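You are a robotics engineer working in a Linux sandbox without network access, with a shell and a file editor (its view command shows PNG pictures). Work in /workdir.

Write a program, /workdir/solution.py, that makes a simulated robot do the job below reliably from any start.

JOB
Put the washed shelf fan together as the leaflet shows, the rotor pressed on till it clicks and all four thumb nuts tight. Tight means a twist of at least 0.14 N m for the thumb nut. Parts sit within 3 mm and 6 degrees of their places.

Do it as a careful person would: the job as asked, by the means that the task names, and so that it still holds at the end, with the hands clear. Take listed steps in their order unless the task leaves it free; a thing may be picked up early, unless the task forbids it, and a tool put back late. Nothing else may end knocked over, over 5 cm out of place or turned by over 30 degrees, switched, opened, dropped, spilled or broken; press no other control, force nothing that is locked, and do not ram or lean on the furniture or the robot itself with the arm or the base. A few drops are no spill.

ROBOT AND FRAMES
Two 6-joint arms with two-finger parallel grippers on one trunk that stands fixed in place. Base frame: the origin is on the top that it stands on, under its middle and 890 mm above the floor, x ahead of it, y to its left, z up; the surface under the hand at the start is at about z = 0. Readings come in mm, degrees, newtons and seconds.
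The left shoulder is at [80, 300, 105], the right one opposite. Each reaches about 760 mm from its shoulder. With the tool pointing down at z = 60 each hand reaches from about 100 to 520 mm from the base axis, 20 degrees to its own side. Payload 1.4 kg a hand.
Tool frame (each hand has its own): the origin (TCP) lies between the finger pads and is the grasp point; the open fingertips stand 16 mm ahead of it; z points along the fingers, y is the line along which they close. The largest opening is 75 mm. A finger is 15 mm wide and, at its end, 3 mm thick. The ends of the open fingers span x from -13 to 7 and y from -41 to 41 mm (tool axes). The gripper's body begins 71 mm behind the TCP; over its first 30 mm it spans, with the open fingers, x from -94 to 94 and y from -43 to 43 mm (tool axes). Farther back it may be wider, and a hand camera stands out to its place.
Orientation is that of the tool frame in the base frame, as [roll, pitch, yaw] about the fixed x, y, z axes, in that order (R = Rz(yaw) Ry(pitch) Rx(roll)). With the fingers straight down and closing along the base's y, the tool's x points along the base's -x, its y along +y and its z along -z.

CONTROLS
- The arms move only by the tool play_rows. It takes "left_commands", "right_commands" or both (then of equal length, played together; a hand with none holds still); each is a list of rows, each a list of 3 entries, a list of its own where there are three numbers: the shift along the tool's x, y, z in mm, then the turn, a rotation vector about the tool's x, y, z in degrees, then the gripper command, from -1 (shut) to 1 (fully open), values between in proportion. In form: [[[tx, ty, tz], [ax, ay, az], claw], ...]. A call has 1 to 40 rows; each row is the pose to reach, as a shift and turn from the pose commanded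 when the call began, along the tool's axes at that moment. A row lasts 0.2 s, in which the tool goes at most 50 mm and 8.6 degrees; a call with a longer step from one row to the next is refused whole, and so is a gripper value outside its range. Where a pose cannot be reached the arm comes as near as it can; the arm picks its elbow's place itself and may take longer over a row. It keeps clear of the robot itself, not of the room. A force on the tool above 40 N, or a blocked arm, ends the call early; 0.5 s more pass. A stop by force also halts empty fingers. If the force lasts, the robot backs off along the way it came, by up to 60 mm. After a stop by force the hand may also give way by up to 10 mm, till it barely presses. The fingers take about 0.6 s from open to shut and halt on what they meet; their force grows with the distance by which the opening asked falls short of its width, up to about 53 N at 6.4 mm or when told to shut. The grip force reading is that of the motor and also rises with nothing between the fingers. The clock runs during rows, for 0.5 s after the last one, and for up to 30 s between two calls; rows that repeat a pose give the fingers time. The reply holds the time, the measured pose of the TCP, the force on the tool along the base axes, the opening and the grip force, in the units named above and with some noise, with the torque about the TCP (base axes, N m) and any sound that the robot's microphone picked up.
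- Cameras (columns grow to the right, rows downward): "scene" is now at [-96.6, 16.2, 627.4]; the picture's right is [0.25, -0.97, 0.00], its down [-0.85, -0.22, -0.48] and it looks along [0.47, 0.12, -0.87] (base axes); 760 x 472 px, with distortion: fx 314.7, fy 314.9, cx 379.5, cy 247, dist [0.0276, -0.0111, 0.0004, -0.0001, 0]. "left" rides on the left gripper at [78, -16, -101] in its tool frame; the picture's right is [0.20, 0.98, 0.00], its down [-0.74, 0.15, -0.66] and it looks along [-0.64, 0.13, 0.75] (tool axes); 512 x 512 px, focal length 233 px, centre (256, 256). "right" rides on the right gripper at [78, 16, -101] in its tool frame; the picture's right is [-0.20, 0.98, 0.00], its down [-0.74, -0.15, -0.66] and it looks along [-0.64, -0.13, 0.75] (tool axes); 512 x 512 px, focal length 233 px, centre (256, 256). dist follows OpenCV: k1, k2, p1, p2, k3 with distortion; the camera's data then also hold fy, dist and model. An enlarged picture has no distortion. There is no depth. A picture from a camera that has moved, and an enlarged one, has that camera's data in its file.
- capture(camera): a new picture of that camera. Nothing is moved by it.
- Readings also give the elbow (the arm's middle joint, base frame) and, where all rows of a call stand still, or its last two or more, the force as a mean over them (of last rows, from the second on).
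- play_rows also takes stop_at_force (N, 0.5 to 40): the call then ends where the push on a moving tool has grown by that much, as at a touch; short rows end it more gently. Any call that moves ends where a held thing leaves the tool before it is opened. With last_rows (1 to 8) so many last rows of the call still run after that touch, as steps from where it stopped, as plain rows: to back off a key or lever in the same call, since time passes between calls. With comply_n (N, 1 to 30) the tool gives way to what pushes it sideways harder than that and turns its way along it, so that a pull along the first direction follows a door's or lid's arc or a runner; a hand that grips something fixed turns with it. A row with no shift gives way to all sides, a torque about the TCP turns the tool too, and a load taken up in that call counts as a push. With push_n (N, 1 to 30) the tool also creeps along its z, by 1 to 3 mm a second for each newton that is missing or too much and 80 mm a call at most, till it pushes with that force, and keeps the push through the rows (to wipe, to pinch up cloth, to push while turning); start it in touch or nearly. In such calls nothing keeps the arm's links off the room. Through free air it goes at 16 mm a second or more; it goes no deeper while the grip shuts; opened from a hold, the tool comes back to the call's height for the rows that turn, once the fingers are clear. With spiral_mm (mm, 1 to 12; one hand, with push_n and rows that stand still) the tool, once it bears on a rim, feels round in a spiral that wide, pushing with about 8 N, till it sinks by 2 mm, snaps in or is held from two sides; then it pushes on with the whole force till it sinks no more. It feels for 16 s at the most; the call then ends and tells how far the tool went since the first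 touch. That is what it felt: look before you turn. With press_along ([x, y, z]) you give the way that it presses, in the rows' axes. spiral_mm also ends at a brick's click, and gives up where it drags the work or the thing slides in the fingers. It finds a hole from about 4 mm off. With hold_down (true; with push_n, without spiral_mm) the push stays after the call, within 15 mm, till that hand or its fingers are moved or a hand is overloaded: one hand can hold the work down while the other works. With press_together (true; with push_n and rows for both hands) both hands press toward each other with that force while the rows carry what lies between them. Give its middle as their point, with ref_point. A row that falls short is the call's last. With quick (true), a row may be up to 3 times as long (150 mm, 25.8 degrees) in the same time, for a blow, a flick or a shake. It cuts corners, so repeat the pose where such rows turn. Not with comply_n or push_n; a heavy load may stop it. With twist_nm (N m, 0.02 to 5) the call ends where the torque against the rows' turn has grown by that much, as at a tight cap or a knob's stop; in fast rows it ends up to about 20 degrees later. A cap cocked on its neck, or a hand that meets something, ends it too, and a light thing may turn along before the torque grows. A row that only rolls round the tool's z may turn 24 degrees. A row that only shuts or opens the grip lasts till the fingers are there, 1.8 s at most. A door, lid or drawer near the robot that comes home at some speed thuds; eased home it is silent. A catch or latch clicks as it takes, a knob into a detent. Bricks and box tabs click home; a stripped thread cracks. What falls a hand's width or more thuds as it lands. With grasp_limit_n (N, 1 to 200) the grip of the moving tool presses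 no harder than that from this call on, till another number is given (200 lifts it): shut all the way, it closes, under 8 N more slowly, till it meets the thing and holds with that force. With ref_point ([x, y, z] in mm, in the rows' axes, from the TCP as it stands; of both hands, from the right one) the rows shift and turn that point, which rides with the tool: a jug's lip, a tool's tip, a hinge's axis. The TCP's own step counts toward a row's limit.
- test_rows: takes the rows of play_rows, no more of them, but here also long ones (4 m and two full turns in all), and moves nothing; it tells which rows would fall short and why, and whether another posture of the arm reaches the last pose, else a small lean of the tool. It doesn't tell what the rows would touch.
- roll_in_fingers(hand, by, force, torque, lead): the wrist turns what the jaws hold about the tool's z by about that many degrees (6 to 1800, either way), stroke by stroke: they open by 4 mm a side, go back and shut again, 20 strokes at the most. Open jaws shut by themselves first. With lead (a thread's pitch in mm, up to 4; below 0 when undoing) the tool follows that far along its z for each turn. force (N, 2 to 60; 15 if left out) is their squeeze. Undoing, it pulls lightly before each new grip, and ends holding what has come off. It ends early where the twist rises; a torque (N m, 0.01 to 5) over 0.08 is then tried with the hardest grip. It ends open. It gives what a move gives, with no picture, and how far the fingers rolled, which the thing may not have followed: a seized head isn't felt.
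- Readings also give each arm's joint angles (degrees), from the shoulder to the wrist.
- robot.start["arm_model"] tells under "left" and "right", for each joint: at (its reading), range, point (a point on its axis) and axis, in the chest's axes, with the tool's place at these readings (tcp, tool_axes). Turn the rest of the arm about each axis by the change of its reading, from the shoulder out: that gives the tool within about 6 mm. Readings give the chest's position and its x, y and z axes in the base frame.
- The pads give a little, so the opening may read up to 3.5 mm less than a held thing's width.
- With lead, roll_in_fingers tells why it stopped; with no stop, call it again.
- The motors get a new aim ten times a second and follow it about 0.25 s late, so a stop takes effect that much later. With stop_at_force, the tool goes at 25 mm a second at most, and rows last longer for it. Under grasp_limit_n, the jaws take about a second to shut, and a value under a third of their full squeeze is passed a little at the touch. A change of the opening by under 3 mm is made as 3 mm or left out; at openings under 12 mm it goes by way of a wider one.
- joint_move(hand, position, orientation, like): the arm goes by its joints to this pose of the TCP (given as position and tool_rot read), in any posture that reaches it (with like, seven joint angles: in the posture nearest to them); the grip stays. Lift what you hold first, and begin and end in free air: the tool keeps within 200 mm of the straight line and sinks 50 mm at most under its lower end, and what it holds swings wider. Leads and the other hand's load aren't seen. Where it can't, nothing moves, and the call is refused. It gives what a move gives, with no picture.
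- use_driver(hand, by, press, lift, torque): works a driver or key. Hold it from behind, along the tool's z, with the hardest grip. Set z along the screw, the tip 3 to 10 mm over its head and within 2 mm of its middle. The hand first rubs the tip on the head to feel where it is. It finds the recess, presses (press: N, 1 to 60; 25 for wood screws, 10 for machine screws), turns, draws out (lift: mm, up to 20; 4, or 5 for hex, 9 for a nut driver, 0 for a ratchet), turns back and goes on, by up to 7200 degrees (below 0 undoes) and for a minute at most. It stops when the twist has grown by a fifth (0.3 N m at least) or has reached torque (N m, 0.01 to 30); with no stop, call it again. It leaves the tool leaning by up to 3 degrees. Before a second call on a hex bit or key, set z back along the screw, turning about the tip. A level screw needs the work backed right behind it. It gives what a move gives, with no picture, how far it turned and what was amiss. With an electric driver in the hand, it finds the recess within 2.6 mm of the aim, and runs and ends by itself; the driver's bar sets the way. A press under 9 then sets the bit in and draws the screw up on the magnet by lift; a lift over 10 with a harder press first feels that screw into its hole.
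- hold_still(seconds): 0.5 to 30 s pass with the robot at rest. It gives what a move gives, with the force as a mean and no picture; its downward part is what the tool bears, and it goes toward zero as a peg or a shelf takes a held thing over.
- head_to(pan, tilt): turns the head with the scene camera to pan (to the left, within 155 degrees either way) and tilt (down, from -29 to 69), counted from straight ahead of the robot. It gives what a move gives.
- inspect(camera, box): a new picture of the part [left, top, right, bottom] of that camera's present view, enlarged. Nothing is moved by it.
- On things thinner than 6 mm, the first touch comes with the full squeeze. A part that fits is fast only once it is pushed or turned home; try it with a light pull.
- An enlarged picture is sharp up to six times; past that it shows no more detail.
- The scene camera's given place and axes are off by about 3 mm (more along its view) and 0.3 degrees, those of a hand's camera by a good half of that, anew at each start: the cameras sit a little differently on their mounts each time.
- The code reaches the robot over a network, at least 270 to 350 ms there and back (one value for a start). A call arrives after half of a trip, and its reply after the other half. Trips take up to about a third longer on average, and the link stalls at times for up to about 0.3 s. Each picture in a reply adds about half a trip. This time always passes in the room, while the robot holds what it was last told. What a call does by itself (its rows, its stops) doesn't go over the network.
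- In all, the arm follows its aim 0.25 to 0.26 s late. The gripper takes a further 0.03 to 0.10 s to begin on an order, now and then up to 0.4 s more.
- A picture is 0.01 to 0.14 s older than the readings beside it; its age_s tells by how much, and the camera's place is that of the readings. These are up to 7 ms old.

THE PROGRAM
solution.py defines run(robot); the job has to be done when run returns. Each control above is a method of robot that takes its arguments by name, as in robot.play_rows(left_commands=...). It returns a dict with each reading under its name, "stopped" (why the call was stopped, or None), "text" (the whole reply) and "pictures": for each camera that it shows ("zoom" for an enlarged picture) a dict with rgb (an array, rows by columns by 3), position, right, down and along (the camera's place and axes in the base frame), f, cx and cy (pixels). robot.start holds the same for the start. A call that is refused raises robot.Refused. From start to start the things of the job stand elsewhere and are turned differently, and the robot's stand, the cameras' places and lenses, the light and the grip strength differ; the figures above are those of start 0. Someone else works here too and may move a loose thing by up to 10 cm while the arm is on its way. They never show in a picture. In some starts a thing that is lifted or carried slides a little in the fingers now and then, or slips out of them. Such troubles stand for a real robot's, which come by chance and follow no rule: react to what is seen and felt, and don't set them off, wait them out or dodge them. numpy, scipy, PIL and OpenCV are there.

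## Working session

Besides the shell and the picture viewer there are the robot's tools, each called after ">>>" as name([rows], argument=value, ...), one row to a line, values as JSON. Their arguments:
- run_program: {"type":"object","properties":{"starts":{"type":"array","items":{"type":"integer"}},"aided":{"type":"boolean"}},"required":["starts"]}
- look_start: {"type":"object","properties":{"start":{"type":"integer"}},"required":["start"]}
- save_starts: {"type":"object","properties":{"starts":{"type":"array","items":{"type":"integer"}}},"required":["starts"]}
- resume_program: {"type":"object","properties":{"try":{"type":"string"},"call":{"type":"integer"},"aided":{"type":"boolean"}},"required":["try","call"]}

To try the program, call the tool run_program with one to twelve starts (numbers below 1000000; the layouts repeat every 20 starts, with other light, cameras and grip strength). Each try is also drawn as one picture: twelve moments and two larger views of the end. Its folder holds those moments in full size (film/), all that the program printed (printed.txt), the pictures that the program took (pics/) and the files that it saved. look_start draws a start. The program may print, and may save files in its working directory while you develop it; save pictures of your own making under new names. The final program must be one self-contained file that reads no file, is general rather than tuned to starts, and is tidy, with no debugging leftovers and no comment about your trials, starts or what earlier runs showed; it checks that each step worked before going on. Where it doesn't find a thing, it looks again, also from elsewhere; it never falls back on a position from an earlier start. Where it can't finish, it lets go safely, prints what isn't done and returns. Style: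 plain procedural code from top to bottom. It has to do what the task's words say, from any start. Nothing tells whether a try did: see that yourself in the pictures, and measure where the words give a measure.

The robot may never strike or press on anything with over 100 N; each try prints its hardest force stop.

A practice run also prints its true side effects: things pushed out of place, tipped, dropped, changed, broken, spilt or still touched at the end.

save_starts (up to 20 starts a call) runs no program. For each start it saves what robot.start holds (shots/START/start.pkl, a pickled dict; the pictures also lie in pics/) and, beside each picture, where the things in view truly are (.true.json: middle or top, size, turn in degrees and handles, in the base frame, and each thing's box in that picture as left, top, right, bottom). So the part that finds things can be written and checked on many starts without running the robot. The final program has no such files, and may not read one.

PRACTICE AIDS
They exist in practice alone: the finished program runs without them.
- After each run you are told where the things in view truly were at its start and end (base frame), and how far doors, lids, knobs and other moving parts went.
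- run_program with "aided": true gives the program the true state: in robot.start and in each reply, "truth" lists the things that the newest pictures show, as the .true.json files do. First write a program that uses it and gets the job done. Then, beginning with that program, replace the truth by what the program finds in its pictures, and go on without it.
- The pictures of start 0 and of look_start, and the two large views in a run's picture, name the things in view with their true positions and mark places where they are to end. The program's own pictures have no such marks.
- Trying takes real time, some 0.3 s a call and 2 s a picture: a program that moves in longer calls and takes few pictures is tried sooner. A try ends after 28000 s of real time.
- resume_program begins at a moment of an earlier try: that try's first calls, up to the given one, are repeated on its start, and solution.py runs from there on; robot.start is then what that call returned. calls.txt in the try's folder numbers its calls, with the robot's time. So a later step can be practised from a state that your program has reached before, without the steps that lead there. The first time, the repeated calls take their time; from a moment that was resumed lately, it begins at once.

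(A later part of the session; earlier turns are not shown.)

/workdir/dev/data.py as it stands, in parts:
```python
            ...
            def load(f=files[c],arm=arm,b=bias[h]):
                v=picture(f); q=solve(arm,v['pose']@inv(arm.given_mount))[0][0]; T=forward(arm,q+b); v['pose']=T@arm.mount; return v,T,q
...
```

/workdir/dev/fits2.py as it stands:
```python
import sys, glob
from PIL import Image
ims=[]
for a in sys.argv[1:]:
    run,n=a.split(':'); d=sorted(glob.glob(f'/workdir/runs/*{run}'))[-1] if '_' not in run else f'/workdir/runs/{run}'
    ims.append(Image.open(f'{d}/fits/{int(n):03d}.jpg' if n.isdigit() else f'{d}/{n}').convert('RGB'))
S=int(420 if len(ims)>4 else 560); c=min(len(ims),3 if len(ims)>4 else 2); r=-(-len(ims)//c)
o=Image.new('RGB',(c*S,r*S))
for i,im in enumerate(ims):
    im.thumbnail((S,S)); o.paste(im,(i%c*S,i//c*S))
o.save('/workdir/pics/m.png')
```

```bash
cd /workdir/dev; cat p5*.py p6*.py
```

```text
# ---------------------------------------------------------------- looking with a hand's camera

HERE = np.eye(4)
RADIUS = dict(housing=100, rotor=56, filter=86, guard=83, nut=13)
HEIGHT = dict(housing=64, rotor=30, filter=11, guard=17, nut=15)
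GRAIN = dict(rotor=1.5, filter=1.5, guard=1.2, nut=0.6)


def bounds(kind, pose, extra=0.0):
    return apply(pose, [polar(RADIUS[kind] + extra, a, z) for a in range(0, 360, 45) for z in (0, HEIGHT[kind])])


def turned(pose, yaws):
    return [pose @ frame(rotation=rot(Z * yaw)) for yaw in yaws]


def wobbled(pose, by):
    return [pose @ frame(rotation=rot(turn)) for turn in product((0, -by, by), repeat=3)]


def zoom_box(view, points, least):
    """The box of the full picture that holds these points and has the picture's own shape."""
    pixels = np.clip(project(view, points), 0, view["size"])
    share = min(1.0, max(least, ((pixels.max(0) - pixels.min(0)) / view["size"]).max()))
    half = share * view["size"] / 2
    middle = np.clip((pixels.max(0) + pixels.min(0)) / 2, half, view["size"] - half)
    return np.round(np.r_[middle - half, middle + half]).astype(int).tolist()


def look(arm, points):
    """An enlarged picture of the hand's camera that shows these points."""
    lens = dict(arm.first_view, pose=tool(arm) @ arm.mount)
    view = make_view(arm.robot.inspect(camera=arm.hand, box=zoom_box(lens, points, 0.22))["pictures"]["zoom"])
    note_pose(arm, view["pose"] @ inv(arm.given_mount), arm.q)
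    view["pose"] = tool(arm) @ arm.mount
    return view


def own_covers(arm):
    return [(partial(hand_solid, arm.width), tool(arm))]


def fan_covers(job):
    """What the board, the housing and the parts on it hide."""
    return ([(board_solid, job.housing), (housing_solid, job.housing)]
            + [(HIDES[kind], job.housing @ place) for kind, place in job.done])


def fan_shapes(parts):
    return [("housing", HERE)] + [(kind, place) for kind, place in parts if kind in ("filter", "guard")]


def find_mount(arm):
    """Correct the camera's place on the hand by where it sees the open fingers."""
    view = dict(arm.first_view, pose=tool(arm) @ arm.given_mount)
    pose, share = locate(view, fingers(arm.width), [tool(arm)], 6, 0.6, slack=(2, 2, 2, 0.05, 0.05, 0.05))
    if share > 0.5:
        arm.mount = inv(pose) @ view["pose"]


def anchor(job, arm, radius, added=()):
    """Correct the arm's joint offsets by where its camera sees the fan, with any parts just added.
    Returns whether it was seen."""
    view = look(arm, bounds("housing", job.housing, radius / 3))
    parts = job.done + list(added)
    covers = own_covers(arm) + [(HIDES[kind], job.housing @ place) for kind, place in parts if kind in ("rotor", "nut")]
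    if arm.held:
        covers.append((HIDES[arm.held.kind], tool(arm) @ arm.held.in_hand))
    guesses = turned(job.housing, (0, -3, 3) if radius > 30 else [0])
    pose, share = locate(view, fan_shapes(parts), guesses, radius, covers=covers, keep=3 + len(guesses))
    if share < 0.45:
        return False
    q = true_joints(arm)
    arm.bias = arm.bias + solve(arm, job.housing @ inv(pose) @ tool(arm), q)[0][0] - q
    dbg("   anchor", arm.hand, untwist(inv(job.housing) @ pose), "bias", arm.bias)  #dbg
    return True


def see_held(arm):
    """Measure how the held part sits in the fingers, where it may have slid. Returns whether it was seen."""
    part = arm.held
    pose = tool(arm) @ part.in_hand
    view = look(arm, bounds(part.kind, pose, 6))
    slid = [tool(arm) @ frame(PINCH, rot(Y * pitch)) @ frame(-PINCH) @ part.in_hand for pitch in (-18, -9, 9, 18)]
    for guesses, radius in (([pose], 4), (turned(pose, (0, -4, 4)) + slid, 12)):
        found, share = locate(view, [(part.kind, HERE)], guesses, radius, GRAIN[part.kind], own_covers(arm), (2,) * 6)
        if share > 0.55:
            part.in_hand = inv(tool(arm)) @ found
            return True
    return False

# ---------------------------------------------------------------- choosing grasps and ways

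PINCH = np.array([0, 0, 11.0])
TIP_FLOOR = dict(rotor=21.5, filter=4.5, guard=6.0, nut=3.5)
GRIP_WIDTH = dict(rotor=40.5, filter=3.2, guard=29.5, nut=19.2)
OPENING = dict(rotor=60, filter=22, guard=48, nut=33)
SYMMETRY = dict(rotor=15, filter=90, guard=90, nut=15)
SEAT = dict(rotor=5.0, filter=38.0, guard=49.0, nut=51.0)
GATES = dict(rotor=(34, 22), filter=(64,), guard=(64,), nut=(64,))


def hand_points(opening):
    """Points on the hand's surface (tool frame), each with the room that it needs around it."""
    rows = []
    for back in (0, 5, 11, 18, 28, 40, 53, 66):
        thickness, far = max(2.6 + 0.18 * back, 0.41 * back - 4), -6 - 0.83 * back - 0.7 * max(0, back - 28)
        for x in np.linspace(far, 6, 2 + back // 14):
            rows += [[x, side * (opening / 2 + y), 16 - back, 1 + back / 12] for side in (-1, 1) for y in (0, thickness)]
    half = max(43, opening / 2 + 28)
    rows += [[x, y, z, 8] for x in (-94, -44, 6) for y in (-half, 0, half) for z in (-60, -101)]
    rows += [[78, y, -101, 26] for y in (-16, 16)] + [[-44, 0, z, 45] for z in (-130, -170, -230)]
    return np.array(rows)


def box_distance(points, half, top):
    outside = np.concatenate([np.abs(points[..., :2]) - half, points[..., 2:] - top], -1)
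    return np.linalg.norm(np.maximum(outside, 0), axis=-1) + np.minimum(outside.max(-1), 0)


def post_distance(points, radius, top):
    outside = np.stack([np.hypot(points[..., 0], points[..., 1]) - radius, points[..., 2] - top], -1)
    return np.linalg.norm(np.maximum(outside, 0), axis=-1) + np.minimum(outside.max(-1), 0)


def part_distance(kind, points):
    """How far points (in the part's frame) are from the part."""
    if kind == "housing":
        wall = np.maximum(box_distance(points, 60, 38), 56 - np.hypot(points[..., 0], points[..., 1]))
        return np.min([wall, box_distance(points, 69, 12)] + [post_distance(points - stud, 3, 64) for stud in studs()], 0)
    if kind == "guard":
        return np.minimum(box_distance(points, 61, 3.5), post_distance(points, 16, 17))
    if kind == "nut":
        return np.linalg.norm(points - Z * 8, axis=-1) - 13
    return box_distance(points, 61, 11) if kind == "filter" else post_distance(points, 55, 30)


def leaflet_depth(points):
    """How far points (housing's frame) are behind the leaflet, which leans back from the board's far edge."""
    return (points[..., 0] - BOARD[0]) * 0.81 - (points[..., 2] + BOARD_TOP) * 0.59


def all_parts(job, but):
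    return ([("housing", job.housing)] + [(kind, job.housing @ place) for kind, place in job.done]
            + [(part.kind, part.pose) for part in job.loose if all(part is not other for other in but)])


def room_around(job, points, but=()):
    """How far each point is from the table, the board, the leaflet, the robot's mast and feet, and the parts."""
    local = apply(inv(job.housing), points)
    room = [points[..., 2], box_distance(local, BOARD, 0), post_distance(points + X * points[..., 2:] / 5, 55, 700),
            np.maximum(-leaflet_depth(local), np.abs(local[..., 1] - job.leaflet_y) - 215)]
    room += [post_distance(points - arm.points[0] * [1, 1, 0], 65, 150) for arm in job.arms]
    room += [part_distance(kind, apply(inv(pose), points)) for kind, pose in all_parts(job, but)]
    return np.min(room, 0)


def pose_costs(job, arm, poses, opening, rise, but=()):
    """How awkward each tool pose is, with the way straight up from it; inf where it won't do."""
    poses = np.array(poses)
    costs = np.full(poses.shape[:-2], np.inf)
    usable = poses[..., 2, 2] < -0.55
    if usable.any():
        poses = poses[usable]
        q, reached = solve(arm, poses)
        above, reached_above = solve(arm, frame(Z * rise) @ poses, q)
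        spare = np.minimum(joint_room(arm, q), joint_room(arm, above))
        cost = np.sum(np.maximum(0, 1 - spare / [20, 20, 40, 14, 30, 25]) ** 2, 1) * 4 + (q[:, 5] / 120) ** 2
        cost += np.maximum(0, np.linalg.norm(poses[:, :2, 3] - arm.points[0, :2], axis=1) / 130 - 3) ** 2
        good = reached & reached_above & (spare.min(1) > 1)
        hand = hand_points(opening)
        points = hand[:, :3] @ poses[good, :3, :3].transpose(0, 2, 1) + poses[good, None, :3, 3]
        room, sideways = ((room_around(job, points + Z * up, but) - hand[:, 3]).min(1) for up in (0, 8))
        cost[good] += np.where(room > 0, 5 * np.maximum(0, 1 - sideways / 8) ** 2, np.inf)
        costs[usable] = np.where(good, cost, np.inf)
    return costs


def grasp_pose(kind, yaw, lean):
    """The tool's pose in the part's frame: from above, leaning by lean. A nut can be taken from all round."""
    turn = down(yaw, lean)
    height = TIP_FLOOR[kind] + 5 * abs(np.cos(np.radians(lean))) + 6 * abs(np.sin(np.radians(lean)))
    pinch = polar(-17 if kind == "filter" else 0, yaw, height if abs(lean) < 130 else 15.5 - height)
    return frame(pinch - turn @ PINCH, turn)


def grasp_table(kind, yaws, leans):
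    return np.array([[grasp_pose(kind, yaw, lean) for lean in leans] for yaw in yaws])


def taking_costs(job, arm, part, grasps):
    """As pose_costs, with more for grasps in which the hand's camera can't see the part well."""
    poses = part.pose @ grasps
    pinches, eyes = (poses @ frame(PINCH))[..., None, :3, 3], (poses @ arm.mount)[..., None, :3, 3]
    sight = pinches + (eyes - pinches) * np.linspace(0.15, 1, 8)[:, None]
    poor = sum(np.linalg.norm(eyes[..., 0, :] - eye, axis=-1) < 50 for eye in arm.poor_views)
    return (pose_costs(job, arm, poses, OPENING[part.kind], 15, [part])
            + 8 * (room_around(job, sight, [part]).min(-1) < 9) + 8 * poor)


def fitting_costs(job, arm, kind, spot, grasps):
    seat = job.housing @ frame(spot + Z * SEAT[kind])
    return pose_costs(job, arm, seat @ grasps, OPENING[kind], GATES[kind][0] + 6 - SEAT[kind], job.loose)


def plan_direct(job, arm, part, spot):
    """The best grasp by which this arm takes the part straight to its seat."""
    kind = part.kind
    yaws = np.arange(0, 360, 90 if kind == "filter" else 15)
    leans = np.arange(-6, 25 if kind == "nut" else 37, 6)
    grasps = grasp_table(kind, yaws, leans)
    taking = taking_costs(job, arm, part, grasps)
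    fitting = fitting_costs(job, arm, kind, spot, grasps)
    alike = (yaws[:, None] - yaws) % SYMMETRY[kind] == 0
    costs = np.where(alike[..., None], taking[:, None] + fitting + (leans / 18) ** 2, np.inf)
    take_at, fit_at, lean = np.unravel_index(costs.argmin(), costs.shape)
    seat = job.housing @ frame(spot + Z * SEAT[kind], rot(Z * (yaws[fit_at] - yaws[take_at])))
    return SimpleNamespace(cost=costs.min(), arm=arm, part=part, grasp=grasps[take_at, lean], seat=seat, stand=None)


def free_places(job, kind):
    """Places on the board where a part of this kind can be put down."""
    grid = np.array([[x, y, 0] for x in (-130, -95, -30, 35, 95) for y in range(-195, 196, 65)])
    grid = grid[(np.abs(grid[:, :2]) < BOARD - 0.7 * RADIUS[kind]).all(1) & (np.abs(grid).max(1) > 90 + RADIUS[kind])]
    return [place for place in apply(job.housing, grid)
            if all(np.linalg.norm(place - part.pose[:3, 3]) > RADIUS[kind] + RADIUS[part.kind] + 20 for part in job.loose)]


def relay_grasps(kind):
    """A table of grasps; those in one column have the part's axis the same way in the hand. A nut can
    also be taken by its two ends, and with the very tips of the fingers (the second half of the rows)."""
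    if kind != "nut":
        return grasp_table(kind, range(0, 360, 90 if kind == "filter" else 15), range(-30, 37, 6)), 0
    yaws = range(0, 360, 10)
    by_ends = [[frame(Z * 7.5, rot(Z * yaw) @ rot(X * side)) @ frame(-PINCH) for side in (-90, 90)] for yaw in yaws]
    grasps = np.concatenate([grasp_table(kind, yaws, range(-180, 180, 6)), by_ends], 1)
    return np.concatenate([grasps, grasps @ frame(-Z * 2.5)]), np.repeat([0, 15], len(yaws))[:, None]


def plan_relays(job, kind, parts, spot):
    """Ways to put a part down where it is easier to fit from. A nut that is taken at one lean and put
    down at another rolls over by a quarter turn: from its head to its side, from there to its collar."""
    places = np.array(free_places(job, kind))
    if not len(places):
        return []
    leans = np.arange(-30, 49, 6)
    upright = grasp_table(kind, range(0, 360, 30), leans)
    stands = np.array([frame(place) @ upright for place in places])
    tables = [pose_costs(job, arm, stands, OPENING[kind], 15) for arm in job.arms]
    leaning = np.where((leans >= -6) & (leans <= 24), (leans / 18) ** 2, np.inf)
    to_fit = np.min([(table + fitting_costs(job, arm, kind, spot, upright).min(0) + leaning).min((1, 2))
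                     for arm, table in zip(job.arms, tables)], 0)[:, None, None]
    back, ahead = np.min(tables, 0)[..., 0], np.min(tables, 0)[..., -2]
    to_stand_up = 20 + np.minimum(back, np.roll(ahead, 6, 1))
    to_roll_over = 40 + back.min(1)[:, None, None]
    grasps, penalty = relay_grasps(kind)
    plans = []
    for arm, table in zip(job.arms, tables):
        for part in parts:
            taking = taking_costs(job, arm, part, grasps) + penalty + 40 * (part.pose @ grasps)[..., 2, 1] ** 2
            carrying = np.linalg.norm(places - part.pose[:3, 3], axis=1)[:, None, None] / 200
            for column in np.flatnonzero(np.isfinite(taking).any(0)):
                axes = upright[..., :3, :3] @ grasps[0, column, 2, :3]
                tilt = np.degrees(np.arccos(np.clip(axes[..., 2], -1, 1)))
                facing = np.round(heading(np.moveaxis(axes, -1, 0)) / 30).astype(int) % 12
                askew = np.abs(wrap(tilt, 90))
                costs = (table + carrying + np.select([tilt < 45, tilt < 135], [to_fit, to_stand_up[:, facing]], to_roll_over)
                         + np.where(askew < (19 if kind == "nut" else 1), (askew / 10) ** 2, np.inf))
                row = taking[:, column].argmin()
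                plans.append(SimpleNamespace(
                    cost=3 + taking[row, column] + costs.min(), arm=arm, part=part, grasp=grasps[row, column],
                    seat=None, stand=stands[np.unravel_index(costs.argmin(), costs.shape)]))
    return plans


def plan_move(job, kind, spot):
    """The next thing to do with a part of this kind: straight to its seat, or to a better place first.
    A nut that has fallen onto the fan comes before the others."""
    parts = [part for part in job.loose if part.kind == kind]
    parts = [part for part in parts if part.pose[2, 3] > 45] or parts
    plans = [plan_direct(job, arm, part, spot) for arm in job.arms for part in parts]
    if min(plan.cost for plan in plans) > 7:
        plans += plan_relays(job, kind, parts, spot)
    best = min(plans, key=lambda plan: plan.cost)
    if np.isinf(best.cost):
        job.loose = [part for part in job.loose if part.kind != kind]
        raise Mishap(f"the {kind} lies where no hand can take it")
    return best


def plan_put_back(job, arm):
    """The tool's pose for putting the held part down, the same side up: at a free place, or where it was."""
    part = arm.held
    lying = resting_nut(np.zeros(3), part.pose) if part.kind == "nut" else HERE
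    poses = [frame(place, rot(Z * yaw)) @ lying
             for place in free_places(job, part.kind) for yaw in range(0, 360, 30)] + [part.pose]
    stands = np.array(poses) @ inv(part.in_hand)
    costs = pose_costs(job, arm, stands, OPENING[part.kind], 15)
    return stands[costs.argmin() if np.isfinite(costs.min()) else -1]


def plan_work(job, kind, spot):
    """The arm, and its poses, for work on a part that sits on the fan: a turning stroke in steps of
    5 degrees for a nut, else the one pose with the fingertips on the part's middle."""
    plans = []
    for arm in job.arms:
        place = apply(job.housing, spot + Z * SEAT[kind])
        azimuth = heading(place - arm.points[0])
        for lean in range(0, 25, 6):
            if kind == "nut":
                ways = [[shifted(grasp_pose(kind, azimuth + yaw, lean), place + Z * (3.6 + yaw / 130))
                         for yaw in range(half, -half - 1, -5)] for half in (100, 60)]
            else:
                ways = [[frame(place + Z * HEIGHT[kind], down(azimuth, lean)) @ frame(-Z * 16)]]
            for k, poses in enumerate(ways):
                costs = pose_costs(job, arm, poses, OPENING["nut"], 10, job.loose)
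                plans.append((costs.mean() + (lean / 9) ** 2 + 8 * k, arm, poses))
    cost, arm, poses = min(plans, key=lambda plan: plan[0])
    if np.isinf(cost):
        raise Mishap("the fan is out of reach")
    return arm, poses


def load_points(arm):
    points = hand_points(arm.width)[:, :3]
    return points if arm.held is None else np.vstack([points, bounds(arm.held.kind, arm.held.in_hand)])


def raised(arm, pose, q):
    """The way straight up from pose till the hand and its load are above all that is on the board."""
    path, points = [], load_points(arm)
    for rise in range(15, 200, 15):
        if apply(forward(arm, q), points)[:, 2].min() > BOARD_TOP + 85:
            break
        q = within_reach(arm, shifted(pose, Z * rise), q)
        path.append(q)
    return path


def parking(swivel):
    return np.array([np.clip(swivel, -50, 55), -15, 65, 75, 90, 0])


def rise_path(arm):
    return [true_joints(arm)] + raised(arm, tool(arm), true_joints(arm))


def way_across(job, arm, start, goal):
    """A swing between two raised postures, drawn up and in as far as it takes to keep clear."""
    ways = []
    for part in (0, 0.15, 0.3, 0.6, 1):
        way = [start]
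        for q in (start + (goal - start) / 4, goal + (start - goal) / 4):
            way += swing(arm, way[-1], q + part * (parking(q[0]) - q))
        way += swing(arm, way[-1], goal)
        poses = kinematics(arm, way)[0]
        room = room_around(job, load_points(arm) @ poses[:, :3, :3].transpose(0, 2, 1) + poses[:, None, :3, 3]).min(1)
        ways.append((room.min(), way))
        if room.min() > min(25, room[0] - 2, room[-1] - 2):
            break
    return max(ways, key=lambda item: item[0])[1]


def travel(job, arm, goal):
    """Up, across and down to goal; the other arm is put out of the way first."""
    for other in job.arms:
        if other is not arm:
            park(other)
    q = within_reach(arm, goal, None)
    fall = ([q] + raised(arm, goal, q))[::-1]
    rise = [true_joints(arm)] + swing(arm, true_joints(arm), parking(fall[0][0])) if arm.parked else rise_path(arm)
    arm.parked = False
    follow(arm, rise[:-1] + way_across(job, arm, rise[-1], fall[0]) + fall[1:])


def park(arm):
    """Fold the arm up high, where it hides nothing and meets nothing."""
    if not arm.parked:
        path = rise_path(arm)
        path += swing(arm, path[-1], parking(path[-1][0]))
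        follow(arm, path + swing(arm, path[-1], parking(0)))
        arm.parked = True
```

```bash
cd /workdir; tail -60 runs/027_start93/log.txt; cat runs/027_start93/printed.txt | tail -20; ls runs/027_start93
```

```text
 295  630.1       fit 95 nut 0.92 [ 1.1  0.4 12.5 -0.3 -1.2 -0. ]
 295  630.1       fit 96 nut 0.57 [ -0.8   0.4 -15.1   0.4  -1.7   0. ]
 295  630.1       fit 97 nut 0.33 [  -0.9   -1.8    7.8 -160.5    0.4   -2.2]
 295  630.1      nut shares [0.92, 0.57, 0.33]
 295  630.1    survey [('nut', array([187., -67.,  -0.]), 0)]
 295  630.1 MISHAP nut the nut lies where no hand can take it
 297  640.3       fit 98 fil+gua+hou 0.69 [-0.4 -0.2 -0.1  0.1  0.2  0. ]
 297  640.3    anchor right [-0.4 -0.2 -0.1  0.1  0.2  0. ] bias [-1.5  4.7 -5.   6.   0.7  0.5]
 298  640.3       fit 99 nut 0.29 [-1.4 -9.5 -0.5  1.1  0.8  0. ]
 298  640.3    seen nut 0.29 [-4.2 -1.5 35.6] [-1.3 -9.6 53.5] 1.4
 303  649.0       fit 100 nut 0.89 [ 1.9  0.3 11.4 -0.7 -1.7 -0. ]
 303  649.0       fit 101 nut 0.55 [ -1.9   0.3 -12.9   0.4  -2.6   0. ]
 303  649.0       fit 102 nut 0.29 [   0.3    1.1    8.  -178.2    0.     0.4]
 303  649.0      nut shares [0.89, 0.55, 0.29]
 303  649.0    survey [('nut', array([187., -67.,  -0.]), 0)]
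 303  649.0 MISHAP nut the nut lies where no hand can take it
 307  655.1       fit 103 fil+gua+hou 0.64 [-3.3  0.3  3.2  0.  -0.4 -0.6]
 307  655.1    survey []
 309  663.1       fit 104 fil+gua+hou 0.66 [ 1.3  2.3  4.3 -0.9  0.1  3.5]
 309  663.1    anchor right [ 1.4  2.3  4.3 -0.9  0.1  0.5] bias [-2.3  3.4 -2.5  4.2 -0.1  0.4]
 311  669.7       fit 105 fil+gua+hou 0.65 [-2.1 -1.7 -3.6  0.9 -0.1 -0.2]
 311  669.7    anchor right [-2.1 -1.7 -3.6  0.9 -0.1 -0.2] bias [-1.6  4.6 -5.   5.9  0.7  0.9]
 312  669.7       fit 106 nut 0.31 [-1.1 -9.3 -0.3 -0.   0.8 -0. ]
 312  669.7    seen nut 0.31 [-4.2 -1.9 36.3] [-1.  -9.3 53.7] 0.8
 317  678.4       fit 107 nut 0.89 [ 2.1  0.3 11.7 -0.8 -1.7 -0. ]
 317  678.4       fit 108 nut 0.53 [ -1.7   0.5 -14.3   0.7  -2.1   0. ]
 317  678.4       fit 109 nut 0.36 [  -0.9   -1.2    6.4 -159.7    0.1   -0.6]
 317  678.4      nut shares [0.89, 0.53, 0.36]
 317  678.4    survey [('nut', array([187., -67.,  -0.]), 0)]
 317  678.4 MISHAP nut the nut lies where no hand can take it
 319  688.7       fit 110 fil+gua+hou 0.70 [ 0.5 -0.4  0.3 -0.  -0.2 -0.1]
 319  688.7    anchor right [ 0.5 -0.4  0.3 -0.  -0.2 -0.1] bias [-1.5  4.8 -5.1  6.   0.6  0.8]
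 320  688.7       fit 111 nut 0.25 [-1.1 -9.7 -0.6 -0.8  1.2 -0. ]
 320  688.7    seen nut 0.25 [-4.1 -1.6 36.7] [-0.9 -9.6 53.4] 1.5
 325  697.5       fit 112 nut 0.88 [ 2.7  0.4 10.6 -1.  -2.  -0. ]
 325  697.5       fit 113 nut 0.54 [ -2.1   0.7 -13.3   0.6  -2.4   0. ]
 325  697.5       fit 114 nut 0.31 [   0.    -1.4    6.  -159.9   -0.     0.2]
 325  697.5      nut shares [0.88, 0.54, 0.31]
 325  697.5    survey [('nut', array([187., -67.,  -0.]), 0)]
 325  697.5 MISHAP nut the nut lies where no hand can take it
 327  707.8       fit 115 fil+gua+hou 0.70 [ 0.3  0.4  0.1 -0.  -0.1  0.1]
 327  707.8    anchor right [ 0.3  0.4  0.1 -0.  -0.1  0.1] bias [-1.6  4.7 -5.   6.   0.6  0.8]
 328  707.8       fit 116 nut 0.29 [-1.3 -9.7 -0.9 -0.9  0.6  0. ]
 328  707.8    seen nut 0.29 [-4.1 -1.5 36. ] [-1.2 -9.5 53.1] 1.1
 333  716.5       fit 117 nut 0.92 [ 1.2 -0.2 12.2 -0.4 -1.3 -0. ]
 333  716.5       fit 118 nut 0.56 [ -0.9  -0.1 -14.8   0.5  -1.8   0. ]
 333  716.5       fit 119 nut 0.31 [  -1.1   -1.4    7.9 -160.3    0.3   -1.6]
 333  716.5      nut shares [0.92, 0.56, 0.31]
 333  716.5    survey [('nut', array([187., -67.,  -0.]), 0)]
 333  716.5 MISHAP nut the nut lies where no hand can take it
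 335  726.6       fit 120 fil+gua+hou 0.70 [-0.3  0.3  0.2  0.1  0.1  0.1]
 335  726.6    anchor right [-0.3  0.3  0.2  0.1  0.1  0.1] bias [-1.6  4.7 -4.9  5.9  0.7  0.8]
 336  726.6       fit 121 nut 0.27 [-1.2 -9.9 -0.7 -0.6  0.6 -0. ]
 336  726.6    seen nut 0.27 [-4.1 -1.5 35.5] [-1.1 -9.8 53.3] 0.9
 341  735.2       fit 122 nut 0.90 [ 2.1  0.6 11.5 -0.5 -1.7 -0. ]
 341  735.2       fit 123 nut 0.55 [ -2.2   0.5 -12.8   0.1  -2.7   0. ]
 341  735.2       fit 124 nut 0.36 [  -1.3   -1.5    6.8 -159.6   -0.     0. ]
 341  735.2      nut shares [0.9, 0.55, 0.36]
 341  735.2    survey [('nut', array([187., -67.,  -0.]), 0)]
 341  735.2 MISHAP nut the nut lies where no hand can take it
Trouble with the nut: the nut lies where no hand can take it.
Trouble with the nut: the nut lies where no hand can take it.
Trouble with the nut: the nut lies where no hand can take it.
Trouble with the nut: the nut lies where no hand can take it.
Trouble with the nut: the nut lies where no hand can take it.
Trouble with the nut: the nut lies where no hand can take it.
Trouble with the nut: the nut lies where no hand can take it.
Not done: nut.
calls.txt
ck_1.pkl
ck_2.pkl
ck_3.pkl
ck_4.pkl
ck_5.pkl
ck_6.pkl
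film
film.png
fits
log.txt
pics
printed.txt
solution.py
```

```bash
cd /workdir; python dev/fits2.py start93:19 start93:122; grep -n "BOARD" dev/p2*.py dev/p1*.py | head -20; python - <<'E'
import pickle
L=pickle.load(open('/workdir/dev/layouts.pkl','rb'))
print(type(L)); 
x=L[13] if isinstance(L,(list,dict)) else None
print(x)
E
```

```text
dev/p2_shapes.py:7:BOARD = np.array([160, 260])
dev/p2_shapes.py:8:BOARD_TOP = 12.0
dev/p2_shapes.py:86:    return (np.abs(p[..., :2]) < BOARD).all(-1) & (p[..., 2] < -3) & (p[..., 2] > -BOARD_TOP)
<class 'dict'>
namespace(housing=array([[ 9.99997288e-01, -2.32905447e-03,  5.48473138e-06,
         3.41857741e+02],
       [ 2.32905444e-03,  9.99997288e-01,  6.15018227e-06,
        -1.29574169e+02],
       [-5.49904061e-06, -6.13739135e-06,  1.00000000e+00,
         1.19996926e+01],
       [ 0.00000000e+00,  0.00000000e+00,  0.00000000e+00,
         1.00000000e+00]]), loose=[namespace(kind='filter', pose=array([[ 1.56653726e-01, -9.87653566e-01, -2.09123718e-04,
         2.00520871e+02],
       [ 9.87652186e-01,  1.56653857e-01, -1.65168754e-03,
        -1.59795201e+02],
       [ 1.66405513e-03,  5.22015105e-05,  9.99998614e-01,
         1.16311309e+01],
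       [ 0.00000000e+00,  0.00000000e+00,  0.00000000e+00,
         1.00000000e+00]])), namespace(kind='rotor', pose=array([[ 9.86313719e-01, -1.64868542e-01, -1.90056358e-03,
         2.13716085e+02],
       [ 1.64864807e-01,  9.86314188e-01, -1.97921074e-03,
         1.13913557e+02],
       [ 2.20086241e-03,  1.63878665e-03,  9.99996235e-01,
         1.14405497e+01],
       [ 0.00000000e+00,  0.00000000e+00,  0.00000000e+00,
         1.00000000e+00]])), namespace(kind='guard', pose=array([[ 9.95972390e-01, -8.96589581e-02, -5.18617937e-04,
         4.09791888e+02],
       [ 8.96256557e-02,  9.95730288e-01, -2.21005601e-02,
        -3.84762952e+02],
       [ 2.49791678e-03,  2.19650662e-02,  9.99755618e-01,
         1.13047503e+01],
       [ 0.00000000e+00,  0.00000000e+00,  0.00000000e+00,
         1.00000000e+00]])), namespace(kind='nut', pose=array([[ 9.99998902e-01, -1.86878486e-06, -1.48185901e-03,
         3.65161813e+02],
       [ 1.74603966e-07,  9.99999346e-01, -1.14328006e-03,
        -7.89735157e-01],
       [ 1.48186018e-03,  1.14327855e-03,  9.99998249e-01,
         1.15000184e+01],
       [ 0.00000000e+00,  0.00000000e+00,  0.00000000e+00,
         1.00000000e+00]])), namespace(kind='nut', pose=array([[ 9.99959050e-01, -4.87250791e-06,  9.04976562e-03,
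         4.52924000e+02],
       [-4.97685775e-06,  9.99999408e-01,  1.08833304e-03,
        -1.56426392e+02],
       [-9.04976556e-03, -1.08833352e-03,  9.99958458e-01,
         1.15004362e+01],
       [ 0.00000000e+00,  0.00000000e+00,  0.00000000e+00,
         1.00000000e+00]])), namespace(kind='nut', pose=array([[ 9.99967107e-01,  1.43271765e-05, -8.11076795e-03,
         2.33455913e+02],
       [ 1.44447882e-05,  9.99993708e-01,  3.54730892e-03,
        -5.69564225e+01],
       [ 8.11076774e-03, -3.54730940e-03,  9.99960815e-01,
         1.15004114e+01],
       [ 0.00000000e+00,  0.00000000e+00,  0.00000000e+00,
         1.00000000e+00]])), namespace(kind='nut', pose=array([[ 9.99995590e-01,  1.79687146e-06, -2.96980158e-03,
         1.83417608e+02],
       [ 2.32323535e-06,  9.99999038e-01,  1.38733001e-03,
        -6.49360506e+01],
       [ 2.96980121e-03, -1.38733079e-03,  9.99994628e-01,
         1.15000564e+01],
       [ 0.00000000e+00,  0.00000000e+00,  0.00000000e+00,
         1.00000000e+00]]))], done=[], leaflet_y=np.int64(-72))
```

View /workdir/pics/m.png

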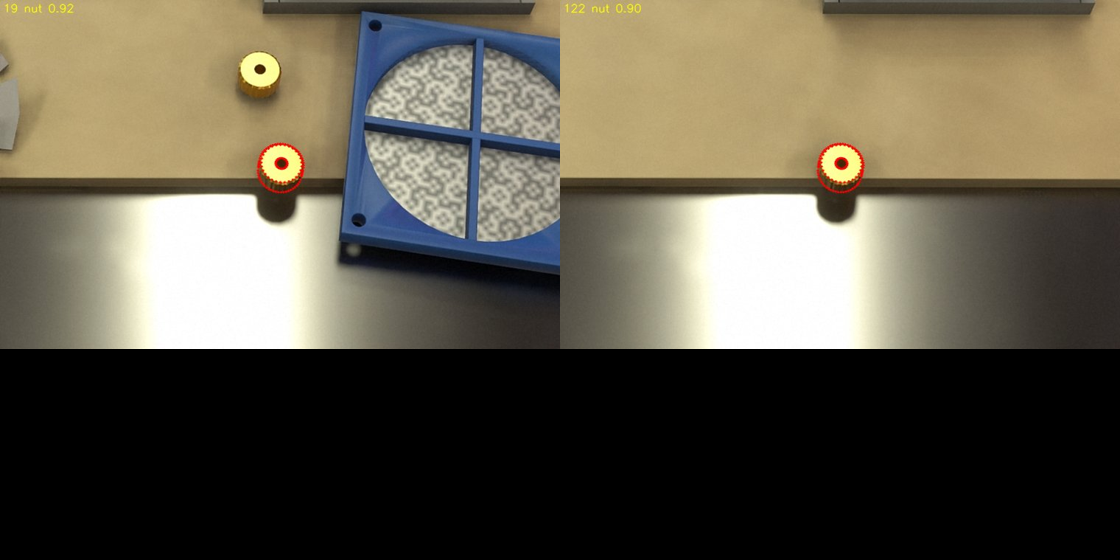

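```bash
cd /workdir; ls runs/026_start80 runs/026_start80/film; cat runs/026_start80/printed.txt; wc -l runs/026_start80/calls.txt; sed -n 1,12p runs/026_start80/calls.txt | cut -c1-250; grep -n "stroke" runs/027_start80/log.txt | cut -c1-200 | head -60
```

```text
runs/026_start80:
calls.txt
film
film.png
pics
printed.txt
solution.py

runs/026_start80/film:
00_0s.png
01_29s.png
02_69s.png
03_124s.png
04_175s.png
05_242s.png
06_337s.png
07_465s.png
08_585s.png
09_726s.png
10_853s.png
11_952s.png
Trouble with the nut: the nut isn't between the fingers.
Trouble with the nut: the nut isn't between the fingers.
Trouble with the nut: the nut isn't between the fingers.
Trouble with the nut: the nut isn't between the fingers.
Trouble with the nut: the nut isn't between the fingers.
Trouble with the nut: the nut isn't between the fingers.
The fan is put together.
427 runs/026_start80/calls.txt
1 3.4 s play_rows
2 6.6 s play_rows
3 8.1 s head_to
4 8.6 s capture
5 9.1 s inspect
6 10.5 s inspect
7 12.0 s inspect
8 13.5 s inspect
9 15.3 s inspect
10 16.5 s inspect
11 17.6 s inspect
12 18.9 s inspect
167: 165  283.4    stroke False False 200 [ 0.  -0.2 62.3] [0. 0. 0.] [0.3 3.5 1. ] 0.04 18.8 0.85
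168: 167  290.9    stroke False False 200 [-1.6  1.4 63.4] [ 0.  -0.2  0. ] [1.6 3.3 0. ] 0.0 19.0 0.7
169: 169  298.4    stroke False False 200 [-1.1  0.8 63.4] [-1.1  0.8  0. ] [3.3 3.7 1.2] 0.07 19.0 0.65
170: 171  305.8    stroke False False 200 [-1.   0.5 62.3] [-1.1  0.7  0. ] [0.6 2.4 1.1] 0.04 18.8 0.52
171: 173  313.2    stroke False False 200 [-0.5  0.4 62.2] [-1.   0.6  0. ] [ 1.7  1.  -0.1] 0.07 19.0 0.41
172: 175  321.1    stroke False False 200 [-0.9  0.3 62. ] [-0.7  0.5  0. ] [ 1.4  0.2 -0.6] 0.04 19.0 0.67
173: 177  328.6    stroke False False 200 [-0.9  0.4 62.9] [-0.8  0.4  0. ] [-0.1  2.4  1.4] 0.01 18.8 0.83
174: 179  336.1    stroke False False 200 [-1.9  1.2 62.1] [-0.9  0.3  0. ] [1.7 1.5 0.7] -0.01 19.3 0.36
175: 181  343.6    stroke False False 200 [-1.6  0.7 62. ] [-1.5  0.9  0. ] [0.6 1.6 1.9] 0.01 18.8 0.69
176: 183  351.1    stroke False False 200 [-2.1  1.4 62.5] [-1.5  0.7  0. ] [ 0.5  1.8 -0.2] 0.04 18.8 0.63
177: 185  358.6    stroke False False 200 [-2.4  2.3 60.6] [-1.9  1.2  0. ] [1.2 2.7 0.1] 0.17 19.0 1.49
178: 187  365.9    stroke False False 200 [-2.5  2.4 62.3] [-2.3  1.9  0. ] [1.  1.5 1.2] 0.15 18.8 1.45
179: 189  373.5    stroke False False 200 [-2.5  2.6 62.1] [-2.4  2.2  0. ] [1.3 2.3 0.3] 0.19 18.8 1.47
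180: 191  380.2    stroke True False 55 [-1.6  1.2 62.6] [-2.5  2.5  0. ] [-2.4  1.1  2.6] 0.42 18.8 2.79
222: 228  443.5    stroke False False 200 [-2.8 -2.4 65.6] [0. 0. 0.] [ 2.7 -3.2  1.7] 0.1 19.0 -0.98
223: 230  451.0    stroke False False 200 [-1.5 -1.9 65.4] [-2.  -1.7  0. ] [ 1.9 -2.   1. ] 0.02 18.8 -0.46
224: 232  458.5    stroke False False 200 [-2.2 -2.2 66.2] [-1.7 -1.8  0. ] [ 0.4 -1.3  1.8] 0.06 19.0 -0.74
225: 234  466.2    stroke False False 200 [-2.4 -2.1 65.3] [-2.1 -2.1  0. ] [ 1.5 -1.1  1.3] 0.02 19.0 -0.51
226: 236  473.7    stroke False False 200 [-3.  -3.  65.5] [-2.3 -2.1  0. ] [ 2.9 -1.9  2.2] 0.06 18.8 -0.5
227: 238  481.2    stroke False False 200 [-2.8 -2.9 64.6] [-2.8 -2.7  0. ] [ 2.  -2.6  0.6] 0.06 19.0 -0.65
228: 240  488.6    stroke False False 200 [-2.8 -3.  65.6] [-2.8 -2.8  0. ] [ 2.6 -3.   1.4] 0.02 19.0 -0.55
229: 242  495.9    stroke False False 200 [-3.2 -2.8 64.4] [-2.8 -2.9  0. ] [ 4.2 -2.9  2.2] 0.05 18.8 -0.34
230: 244  503.4    stroke False False 200 [-2.9 -2.5 65. ] [-3.1 -2.8  0. ] [ 1.6 -0.6  1.3] 0.03 19.0 -0.6
231: 246  510.9    stroke False False 200 [-4.3 -3.5 64.2] [-3.  -2.5  0. ] [ 0.9 -0.9  0.8] 0.02 19.0 -0.53
232: 248  518.5    stroke False False 200 [-3.  -3.2 64.9] [-3.9 -3.2  0. ] [ 3.  -2.6  1.7] 0.28 18.8 -2.54
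233: 250  525.2    stroke True False 60 [-0.5 -2.6 65. ] [-3.3 -3.1  0. ] [-2.1  1.2 -0.1] 0.23 18.8 -1.75
273: 284  581.0    stroke False False 200 [-1.2 -0.5 65.4] [0. 0. 0.] [ 0.4 -3.6  1.7] 0.07 18.8 -0.09
274: 286  588.2    stroke False False 200 [-3.4 -1.9 66.6] [-0.8 -0.3  0. ] [ 0.3 -1.1  2.3] 0.03 18.8 -0.87
275: 288  595.8    stroke False False 200 [-3.3 -2.1 67.5] [-2.6 -1.3  0. ] [ 1.1 -0.9  2.6] 0.04 19.0 -0.61
276: 290  603.4    stroke False False 200 [-2.8 -1.8 66.7] [-3.1 -1.7  0. ] [ 1.4 -2.8  1.7] 0.07 18.8 -0.73
277: 292  610.8    stroke False False 200 [-1.7 -1.4 67.2] [-3.  -1.7  0. ] [ 2.4 -2.7  2.8] 0.03 19.0 -0.69
278: 294  618.3    stroke False False 200 [-2.  -1.5 66.4] [-2.1 -1.5  0. ] [ 0.7 -1.9  2.4] 0.0 19.0 -0.2
279: 296  625.8    stroke False False 200 [-2.  -1.6 66.8] [-2.1 -1.4  0. ] [ 1.6 -1.8  3.4] 0.06 18.8 -0.61
280: 298  633.2    stroke False False 200 [-3.  -1.4 65.7] [-2.1 -1.5  0. ] [-0.8 -1.4  1.8] 0.1 19.0 -0.2
281: 300  640.7    stroke False False 200 [-4.1 -2.3 65.1] [-2.7 -1.4  0. ] [0.4 1.4 2.3] -0.04 19.0 -0.57
282: 302  647.9    stroke False False 200 [-4.3 -2.3 64.9] [-3.7 -2.   0. ] [ 1.9 -2.5  3.3] 0.06 18.8 -0.61
283: 304  655.4    stroke False False 200 [-1.6 -1.2 65.8] [-4.1 -2.2  0. ] [-1.1 -0.9  0.9] 0.25 19.0 -1.6
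284: 306  662.1    stroke True False 60 [-1.1 -0.8 63.8] [-2.5 -1.5  0. ] [-1.2  1.9  0.1] 0.26 18.8 -2.4
324: 341  726.6    stroke False False 200 [-1.8  4.2 61.2] [0. 0. 0.] [ 2.6  3.  -0.3] 0.03 19.0 0.12
325: 343  734.5    stroke False False 200 [-1.4  3.5 63.2] [-1.2  2.9  0. ] [3.9 2.2 1.6] 0.03 19.3 0.34
326: 345  742.4    stroke False False 200 [-1.2  3.1 62.3] [-1.4  3.3  0. ] [3.8 3.1 1.3] 0.03 18.8 0.32
327: 347  749.8    stroke False False 200 [-1.8  4.2 61.5] [-1.2  3.2  0. ] [1.2 1.4 0.4] 0.03 18.8 0.4
328: 349  757.3    stroke False False 200 [-1.6  3.7 61.7] [-1.6  3.9  0. ] [0.5 1.2 0.1] 0.01 19.3 0.65
329: 351  764.8    stroke False False 200 [-0.7  2.3 61.4] [-1.6  3.8  0. ] [6.3 3.7 1.8] 0.01 18.8 0.27
330: 353  772.8    stroke False False 200 [-1.3  3.1 61.4] [-0.9  2.8  0. ] [1.2 0.7 0.3] 0.06 18.8 0.09
331: 355  780.3    stroke False False 200 [-0.7  2.6 61.6] [-1.2  3.   0. ] [4.  3.4 1.6] 0.04 19.3 0.33
332: 357  787.8    stroke False False 200 [-1.2  2.9 61.3] [-0.9  2.8  0. ] [-1.1  1.2 -2.3] 0.07 18.8 0.24
333: 359  795.3    stroke False False 200 [-1.3  3.2 61.7] [-1.1  2.9  0. ] [1.7 1.8 0.1] 0.04 18.8 0.78
334: 361  802.9    stroke False False 200 [-1.5  3.4 62.3] [-1.2  3.1  0. ] [2.5 1.6 0. ] 0.14 18.8 1.12
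335: 363  810.7    stroke False False 200 [-2.8  3.  61.6] [-1.4  3.4  0. ] [-1.2 -0.2 -0.8] 0.37 18.8 2.12
336: 365  817.5    stroke True False 60 [-1.9  0.9 63.9] [-2.4  3.1  0. ] [-1.7 -2.6  0.8] 0.36 19.0 2.32
```

```bash
cd /workdir/dev; cat p4*.py
```

```text
# ---------------------------------------------------------------- the arms
# arm.q is what the motors read, arm.lag how far the command lies beyond that (friction, load),
# and arm.bias + arm.gap how far the real joints lie from the reading (offsets, backlash).

JOINTS = [0, 1, 3, 4, 5, 6]
FRICTION = np.array([0.23, 0.65, 0.25, 0.17, 0.22, 0.2])
BACKLASH = np.array([0.17, 0, 0, 0, 0, 0])
LIMIT_MARGIN = np.array([2, 2, 18, 2, 2, 2.0])


class Mishap(Exception):
    """A step didn't go as it should."""


def reading_pose(reply, hand):
    turn = Rotation.from_euler("xyz", reply[hand + "_tool_rot"], degrees=True).as_matrix()
    return frame(reply[hand + "_position"], turn)


def make_arm(robot, hand):
    start = robot.start
    model, chest = start["arm_model"][hand], np.array(start["chest position"])
    arm = SimpleNamespace(
        robot=robot, hand=hand, at=np.array(model["at"])[JOINTS], limits=np.array(model["range"])[JOINTS],
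        points=np.array(model["point"])[JOINTS] + chest, axes=unit(np.array(model["axis"])[JOINTS]),
        rest=frame(model["tcp"] + chest, Rotation.from_matrix(np.transpose(model["tool_axes"])).as_matrix()),
        bias=np.zeros(6), gap=np.zeros(6), lag=np.zeros(6), claw=1.0, held=None, heard="",
        parked=False, anchored=False, poor_views=[])
    arm.q = arm.at
    arm.first_view = make_view(start["pictures"][hand])
    arm.mount = arm.given_mount = inv(reading_pose(start, hand)) @ arm.first_view["pose"]
    take_reading(arm, start)
    return arm


def kinematics(arm, q):
    """For rows of joint angles: the tool's poses and the Jacobians (per degree)."""
    q = np.atleast_2d(q)
    poses = np.tile(np.eye(4), (len(q), 1, 1))
    points, axes = np.empty((2, len(q), 6, 3))
    for i, (point, axis) in enumerate(zip(arm.points, arm.axes)):
        points[:, i], axes[:, i] = poses[:, :3, :3] @ point + poses[:, :3, 3], poses[:, :3, :3] @ axis
        link = np.tile(np.eye(4), (len(q), 1, 1))
        link[:, :3, :3] = Rotation.from_rotvec(np.outer(q[:, i] - arm.at[i], axis), degrees=True).as_matrix()
        link[:, :3, 3] = point - link[:, :3, :3] @ point
        poses = poses @ link
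    poses = poses @ arm.rest
    speeds = np.radians(np.cross(axes, poses[:, None, :3, 3] - points))
    return poses, np.concatenate([speeds, axes], 2).transpose(0, 2, 1)


def forward(arm, q):
    return kinematics(arm, q)[0][0]


def solve(arm, poses, q=None):
    """Joint angles for each of the poses, sought from q on, and whether they reach it."""
    poses = np.reshape(poses, (-1, 4, 4))
    if q is None:
        toward = poses[:, :3, 3] - arm.points[0]
        azimuth = np.degrees(np.arctan2(toward[:, 1], toward[:, 0]))
        facing = np.degrees(np.arctan2(-poses[:, 0, 1], poses[:, 1, 1]))
        q = np.tile([0, 20, 90, 60, 90, 0.0], (len(poses), 1))
        q[:, 0], q[:, 5] = azimuth * arm.axes[0, 2], wrap(facing - azimuth) * arm.axes[5, 2]
    q = np.array(np.broadcast_to(q, (len(poses), 6)), float)
    for _ in range(20):
        now, jacobians = kinematics(arm, q)
        turns = Rotation.from_matrix(poses[:, :3, :3] @ now[:, :3, :3].transpose(0, 2, 1)).as_rotvec(degrees=True)
        errors = np.hstack([poses[:, :3, 3] - now[:, :3, 3], turns])
        if np.abs(errors).max() < 0.005:
            break
        across = jacobians.transpose(0, 2, 1)
        steps = np.linalg.solve(across @ jacobians + 1e-3 * np.eye(6), across @ errors[..., None])[..., 0]
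        q += steps * np.minimum(1, 25 / (np.abs(steps).max(1, keepdims=True) + 1e-9))
    return q, np.abs(errors).max(1) < 0.1


def joint_room(arm, q):
    """How many degrees each joint is from the end of its usable range."""
    return np.minimum(q - arm.bias - arm.limits[:, 0], arm.limits[:, 1] - q + arm.bias) - LIMIT_MARGIN


def note_pose(arm, pose, seed):
    q = solve(arm, pose, seed)[0][0]
    arm.gap = np.clip(arm.gap - (q - arm.q), -BACKLASH, BACKLASH)
    arm.lag, arm.q = arm.lag - (q - arm.q), q


def take_reading(arm, reply):
    note_pose(arm, reading_pose(reply, arm.hand), np.array(reply[arm.hand + "_joint angles"])[JOINTS])
    arm.width = reply[arm.hand + "_width"]
    arm.force = np.array(reply[arm.hand + "_ft_force"])
    arm.torque = np.array(reply[arm.hand + "_wrist_torque"])
    arm.heard += " ".join(line for line in reply.get("text", "").splitlines() if line.startswith("heard"))


def true_joints(arm):
    return arm.q + arm.bias + arm.gap


def tool(arm):
    return forward(arm, true_joints(arm))


def in_rows(arm, commands, pace):
    """The commands, with more put between those that lie farther apart than a row goes."""
    ends = np.array([arm.q + arm.lag] + list(commands))
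    poses = kinematics(arm, ends)[0]
    rows = []
    for k in range(len(commands)):
        step = untwist(inv(poses[k]) @ poses[k + 1])
        count = int(max(np.linalg.norm(step[:3]) / 45, np.linalg.norm(step[3:]) / 8) / pace) + 1
        rows += list(np.linspace(ends[k], ends[k + 1], count + 1)[1:])
    return rows


def play(arm, commands, **options):
    """Send joint commands as rows."""
    commands = in_rows(arm, commands, 3 if options.get("quick") else 1)
    for first in range(0, len(commands), 40):
        part = np.array(commands[first:first + 40])
        start = inv(forward(arm, arm.q + arm.lag))
        steps = [untwist(start @ pose) for pose in kinematics(arm, part)[0]]
        rows = [[step[:3].tolist(), step[3:].tolist(), arm.claw] for step in steps]
        reply = arm.robot.play_rows(**{arm.hand + "_commands": rows}, **options)
        take_reading(arm, reply)
        if reply["stopped"] or "out of reach" in reply["text"]:
            arm.lag = np.zeros(6)
            raise Mishap(reply["stopped"] or "a place is out of reach")
        arm.lag = part[-1] - arm.q


def set_claw(arm, opening):
    arm.claw = float(np.clip(opening / 37.5 - 1, -1, 1))


def follow(arm, path, free=True, opening=None, **options):
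    """Lead the real joints along path, against friction and backlash; the fingers first go to the
    opening, if one is given. After a move in free air, part of what the joints fell short by is put
    down to a standing load and allowed for."""
    held, way, commands = true_joints(arm), np.zeros(6), []
    if opening is not None:
        set_claw(arm, opening)
        commands.append(arm.q + arm.lag)
    for q in list(path) + [path[-1]]:
        moving = np.abs(q - held) > 0.06
        way, held = np.where(moving, np.sign(q - held), way), np.where(moving, q, held)
        commands.append(held - arm.bias + np.where(way, way * (FRICTION + BACKLASH), -arm.gap))
    play(arm, commands, **options)
    if free:
        arm.lag = way * FRICTION + 0.6 * np.clip(arm.lag - way * FRICTION, -0.8, 0.8)


def within_reach(arm, pose, q):
    """Joint angles for pose; where the arm can't take it, the fingers lean outward as far as needed."""
    across = np.cross(unit((pose[:3, 3] - arm.points[0]) * [1, 1, 0]), Z)
    for leans in ([0], range(1, 50)):
        found, reached = solve(arm, [frame(pose[:3, 3], rot(across * lean) @ pose[:3, :3]) for lean in leans], q)
        room = np.where(reached, np.minimum(joint_room(arm, found).min(1), 0), -np.inf)
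        if room.max() == 0:
            break
    if not reached.any():
        raise Mishap("a place is out of reach")
    return found[room.argmax()] - np.minimum(joint_room(arm, found[room.argmax()]), 0) * np.sign(
        arm.limits.mean(1) - found[room.argmax()])


def straight(arm, start, goal, q, step):
    """Joint angles along the straight way from pose start (at q) to pose goal."""
    shift, turn = goal[:3, 3] - start[:3, 3], rotvec(goal[:3, :3] @ start[:3, :3].T)
    count = int(max(np.linalg.norm(shift) / step, np.linalg.norm(turn) / 6)) + 1
    path = []
    for part in np.arange(1, count + 1) / count:
        q = within_reach(arm, frame(start[:3, 3] + part * shift, rot(part * turn) @ start[:3, :3]), q)
        path.append(q)
    return path


def swing(arm, start, goal):
    """Joint angles along the straight way in joint space, in steps that one row can make."""
    poses = kinematics(arm, np.linspace(start, goal, 9))[0]
    steps = np.array([untwist(inv(a) @ b) for a, b in zip(poses, poses[1:])])
    count = int(8 * max(np.linalg.norm(steps[:, :3], axis=1).max() / 40, np.linalg.norm(steps[:, 3:], axis=1).max() / 7)) + 1
    return list(np.linspace(start, goal, count + 1)[1:])


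def move(arm, goal, step=10.0, **options):
    follow(arm, straight(arm, tool(arm), goal, true_joints(arm), step), **options)


def settle(arm, goal, within=0.7, tries=4):
    """Go to goal and correct till the readings agree with it."""
    for _ in range(tries):
        move(arm, goal)
        error = tool(arm)[:3, 3] - goal[:3, 3]
        dbg("      settle", error, rotvec(tool(arm) @ inv(goal)))  #dbg
        if np.hypot(*error[:2]) < within and abs(error[2]) < max(1.2, within):
            break


def sink(arm, pose, depth, step):
    """Go down by one more step, to depth below pose. Returns how far the hand stays above that."""
    goal = shifted(pose, -Z * depth)
    follow(arm, straight(arm, shifted(goal, Z * step), goal, true_joints(arm), 3), free=False)
    return tool(arm)[2, 3] - goal[2, 3]


def ease_off(arm):
    follow(arm, [true_joints(arm)], free=False)


def touch_down(arm, pose, depths):
    """Go down in steps till something bears the hand or its load."""
    for depth in depths:
        short = sink(arm, pose, depth, 4)
        dbg("      touch", depth, round(short, 1), arm.force)  #dbg
        if short > 3:
            break
    ease_off(arm)


def grip(arm, opening):
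    set_claw(arm, opening)
    play(arm, [arm.q + arm.lag] * 2, grasp_limit_n=200)


def lift(arm, by):
    move(arm, shifted(tool(arm), Z * by), 6)


def down(yaw, lean=0.0):
    """The tool pointing down and facing yaw, its fingers leaning forward by lean."""
    return rot(Z * yaw) @ rot(Y * (180 - lean))
```

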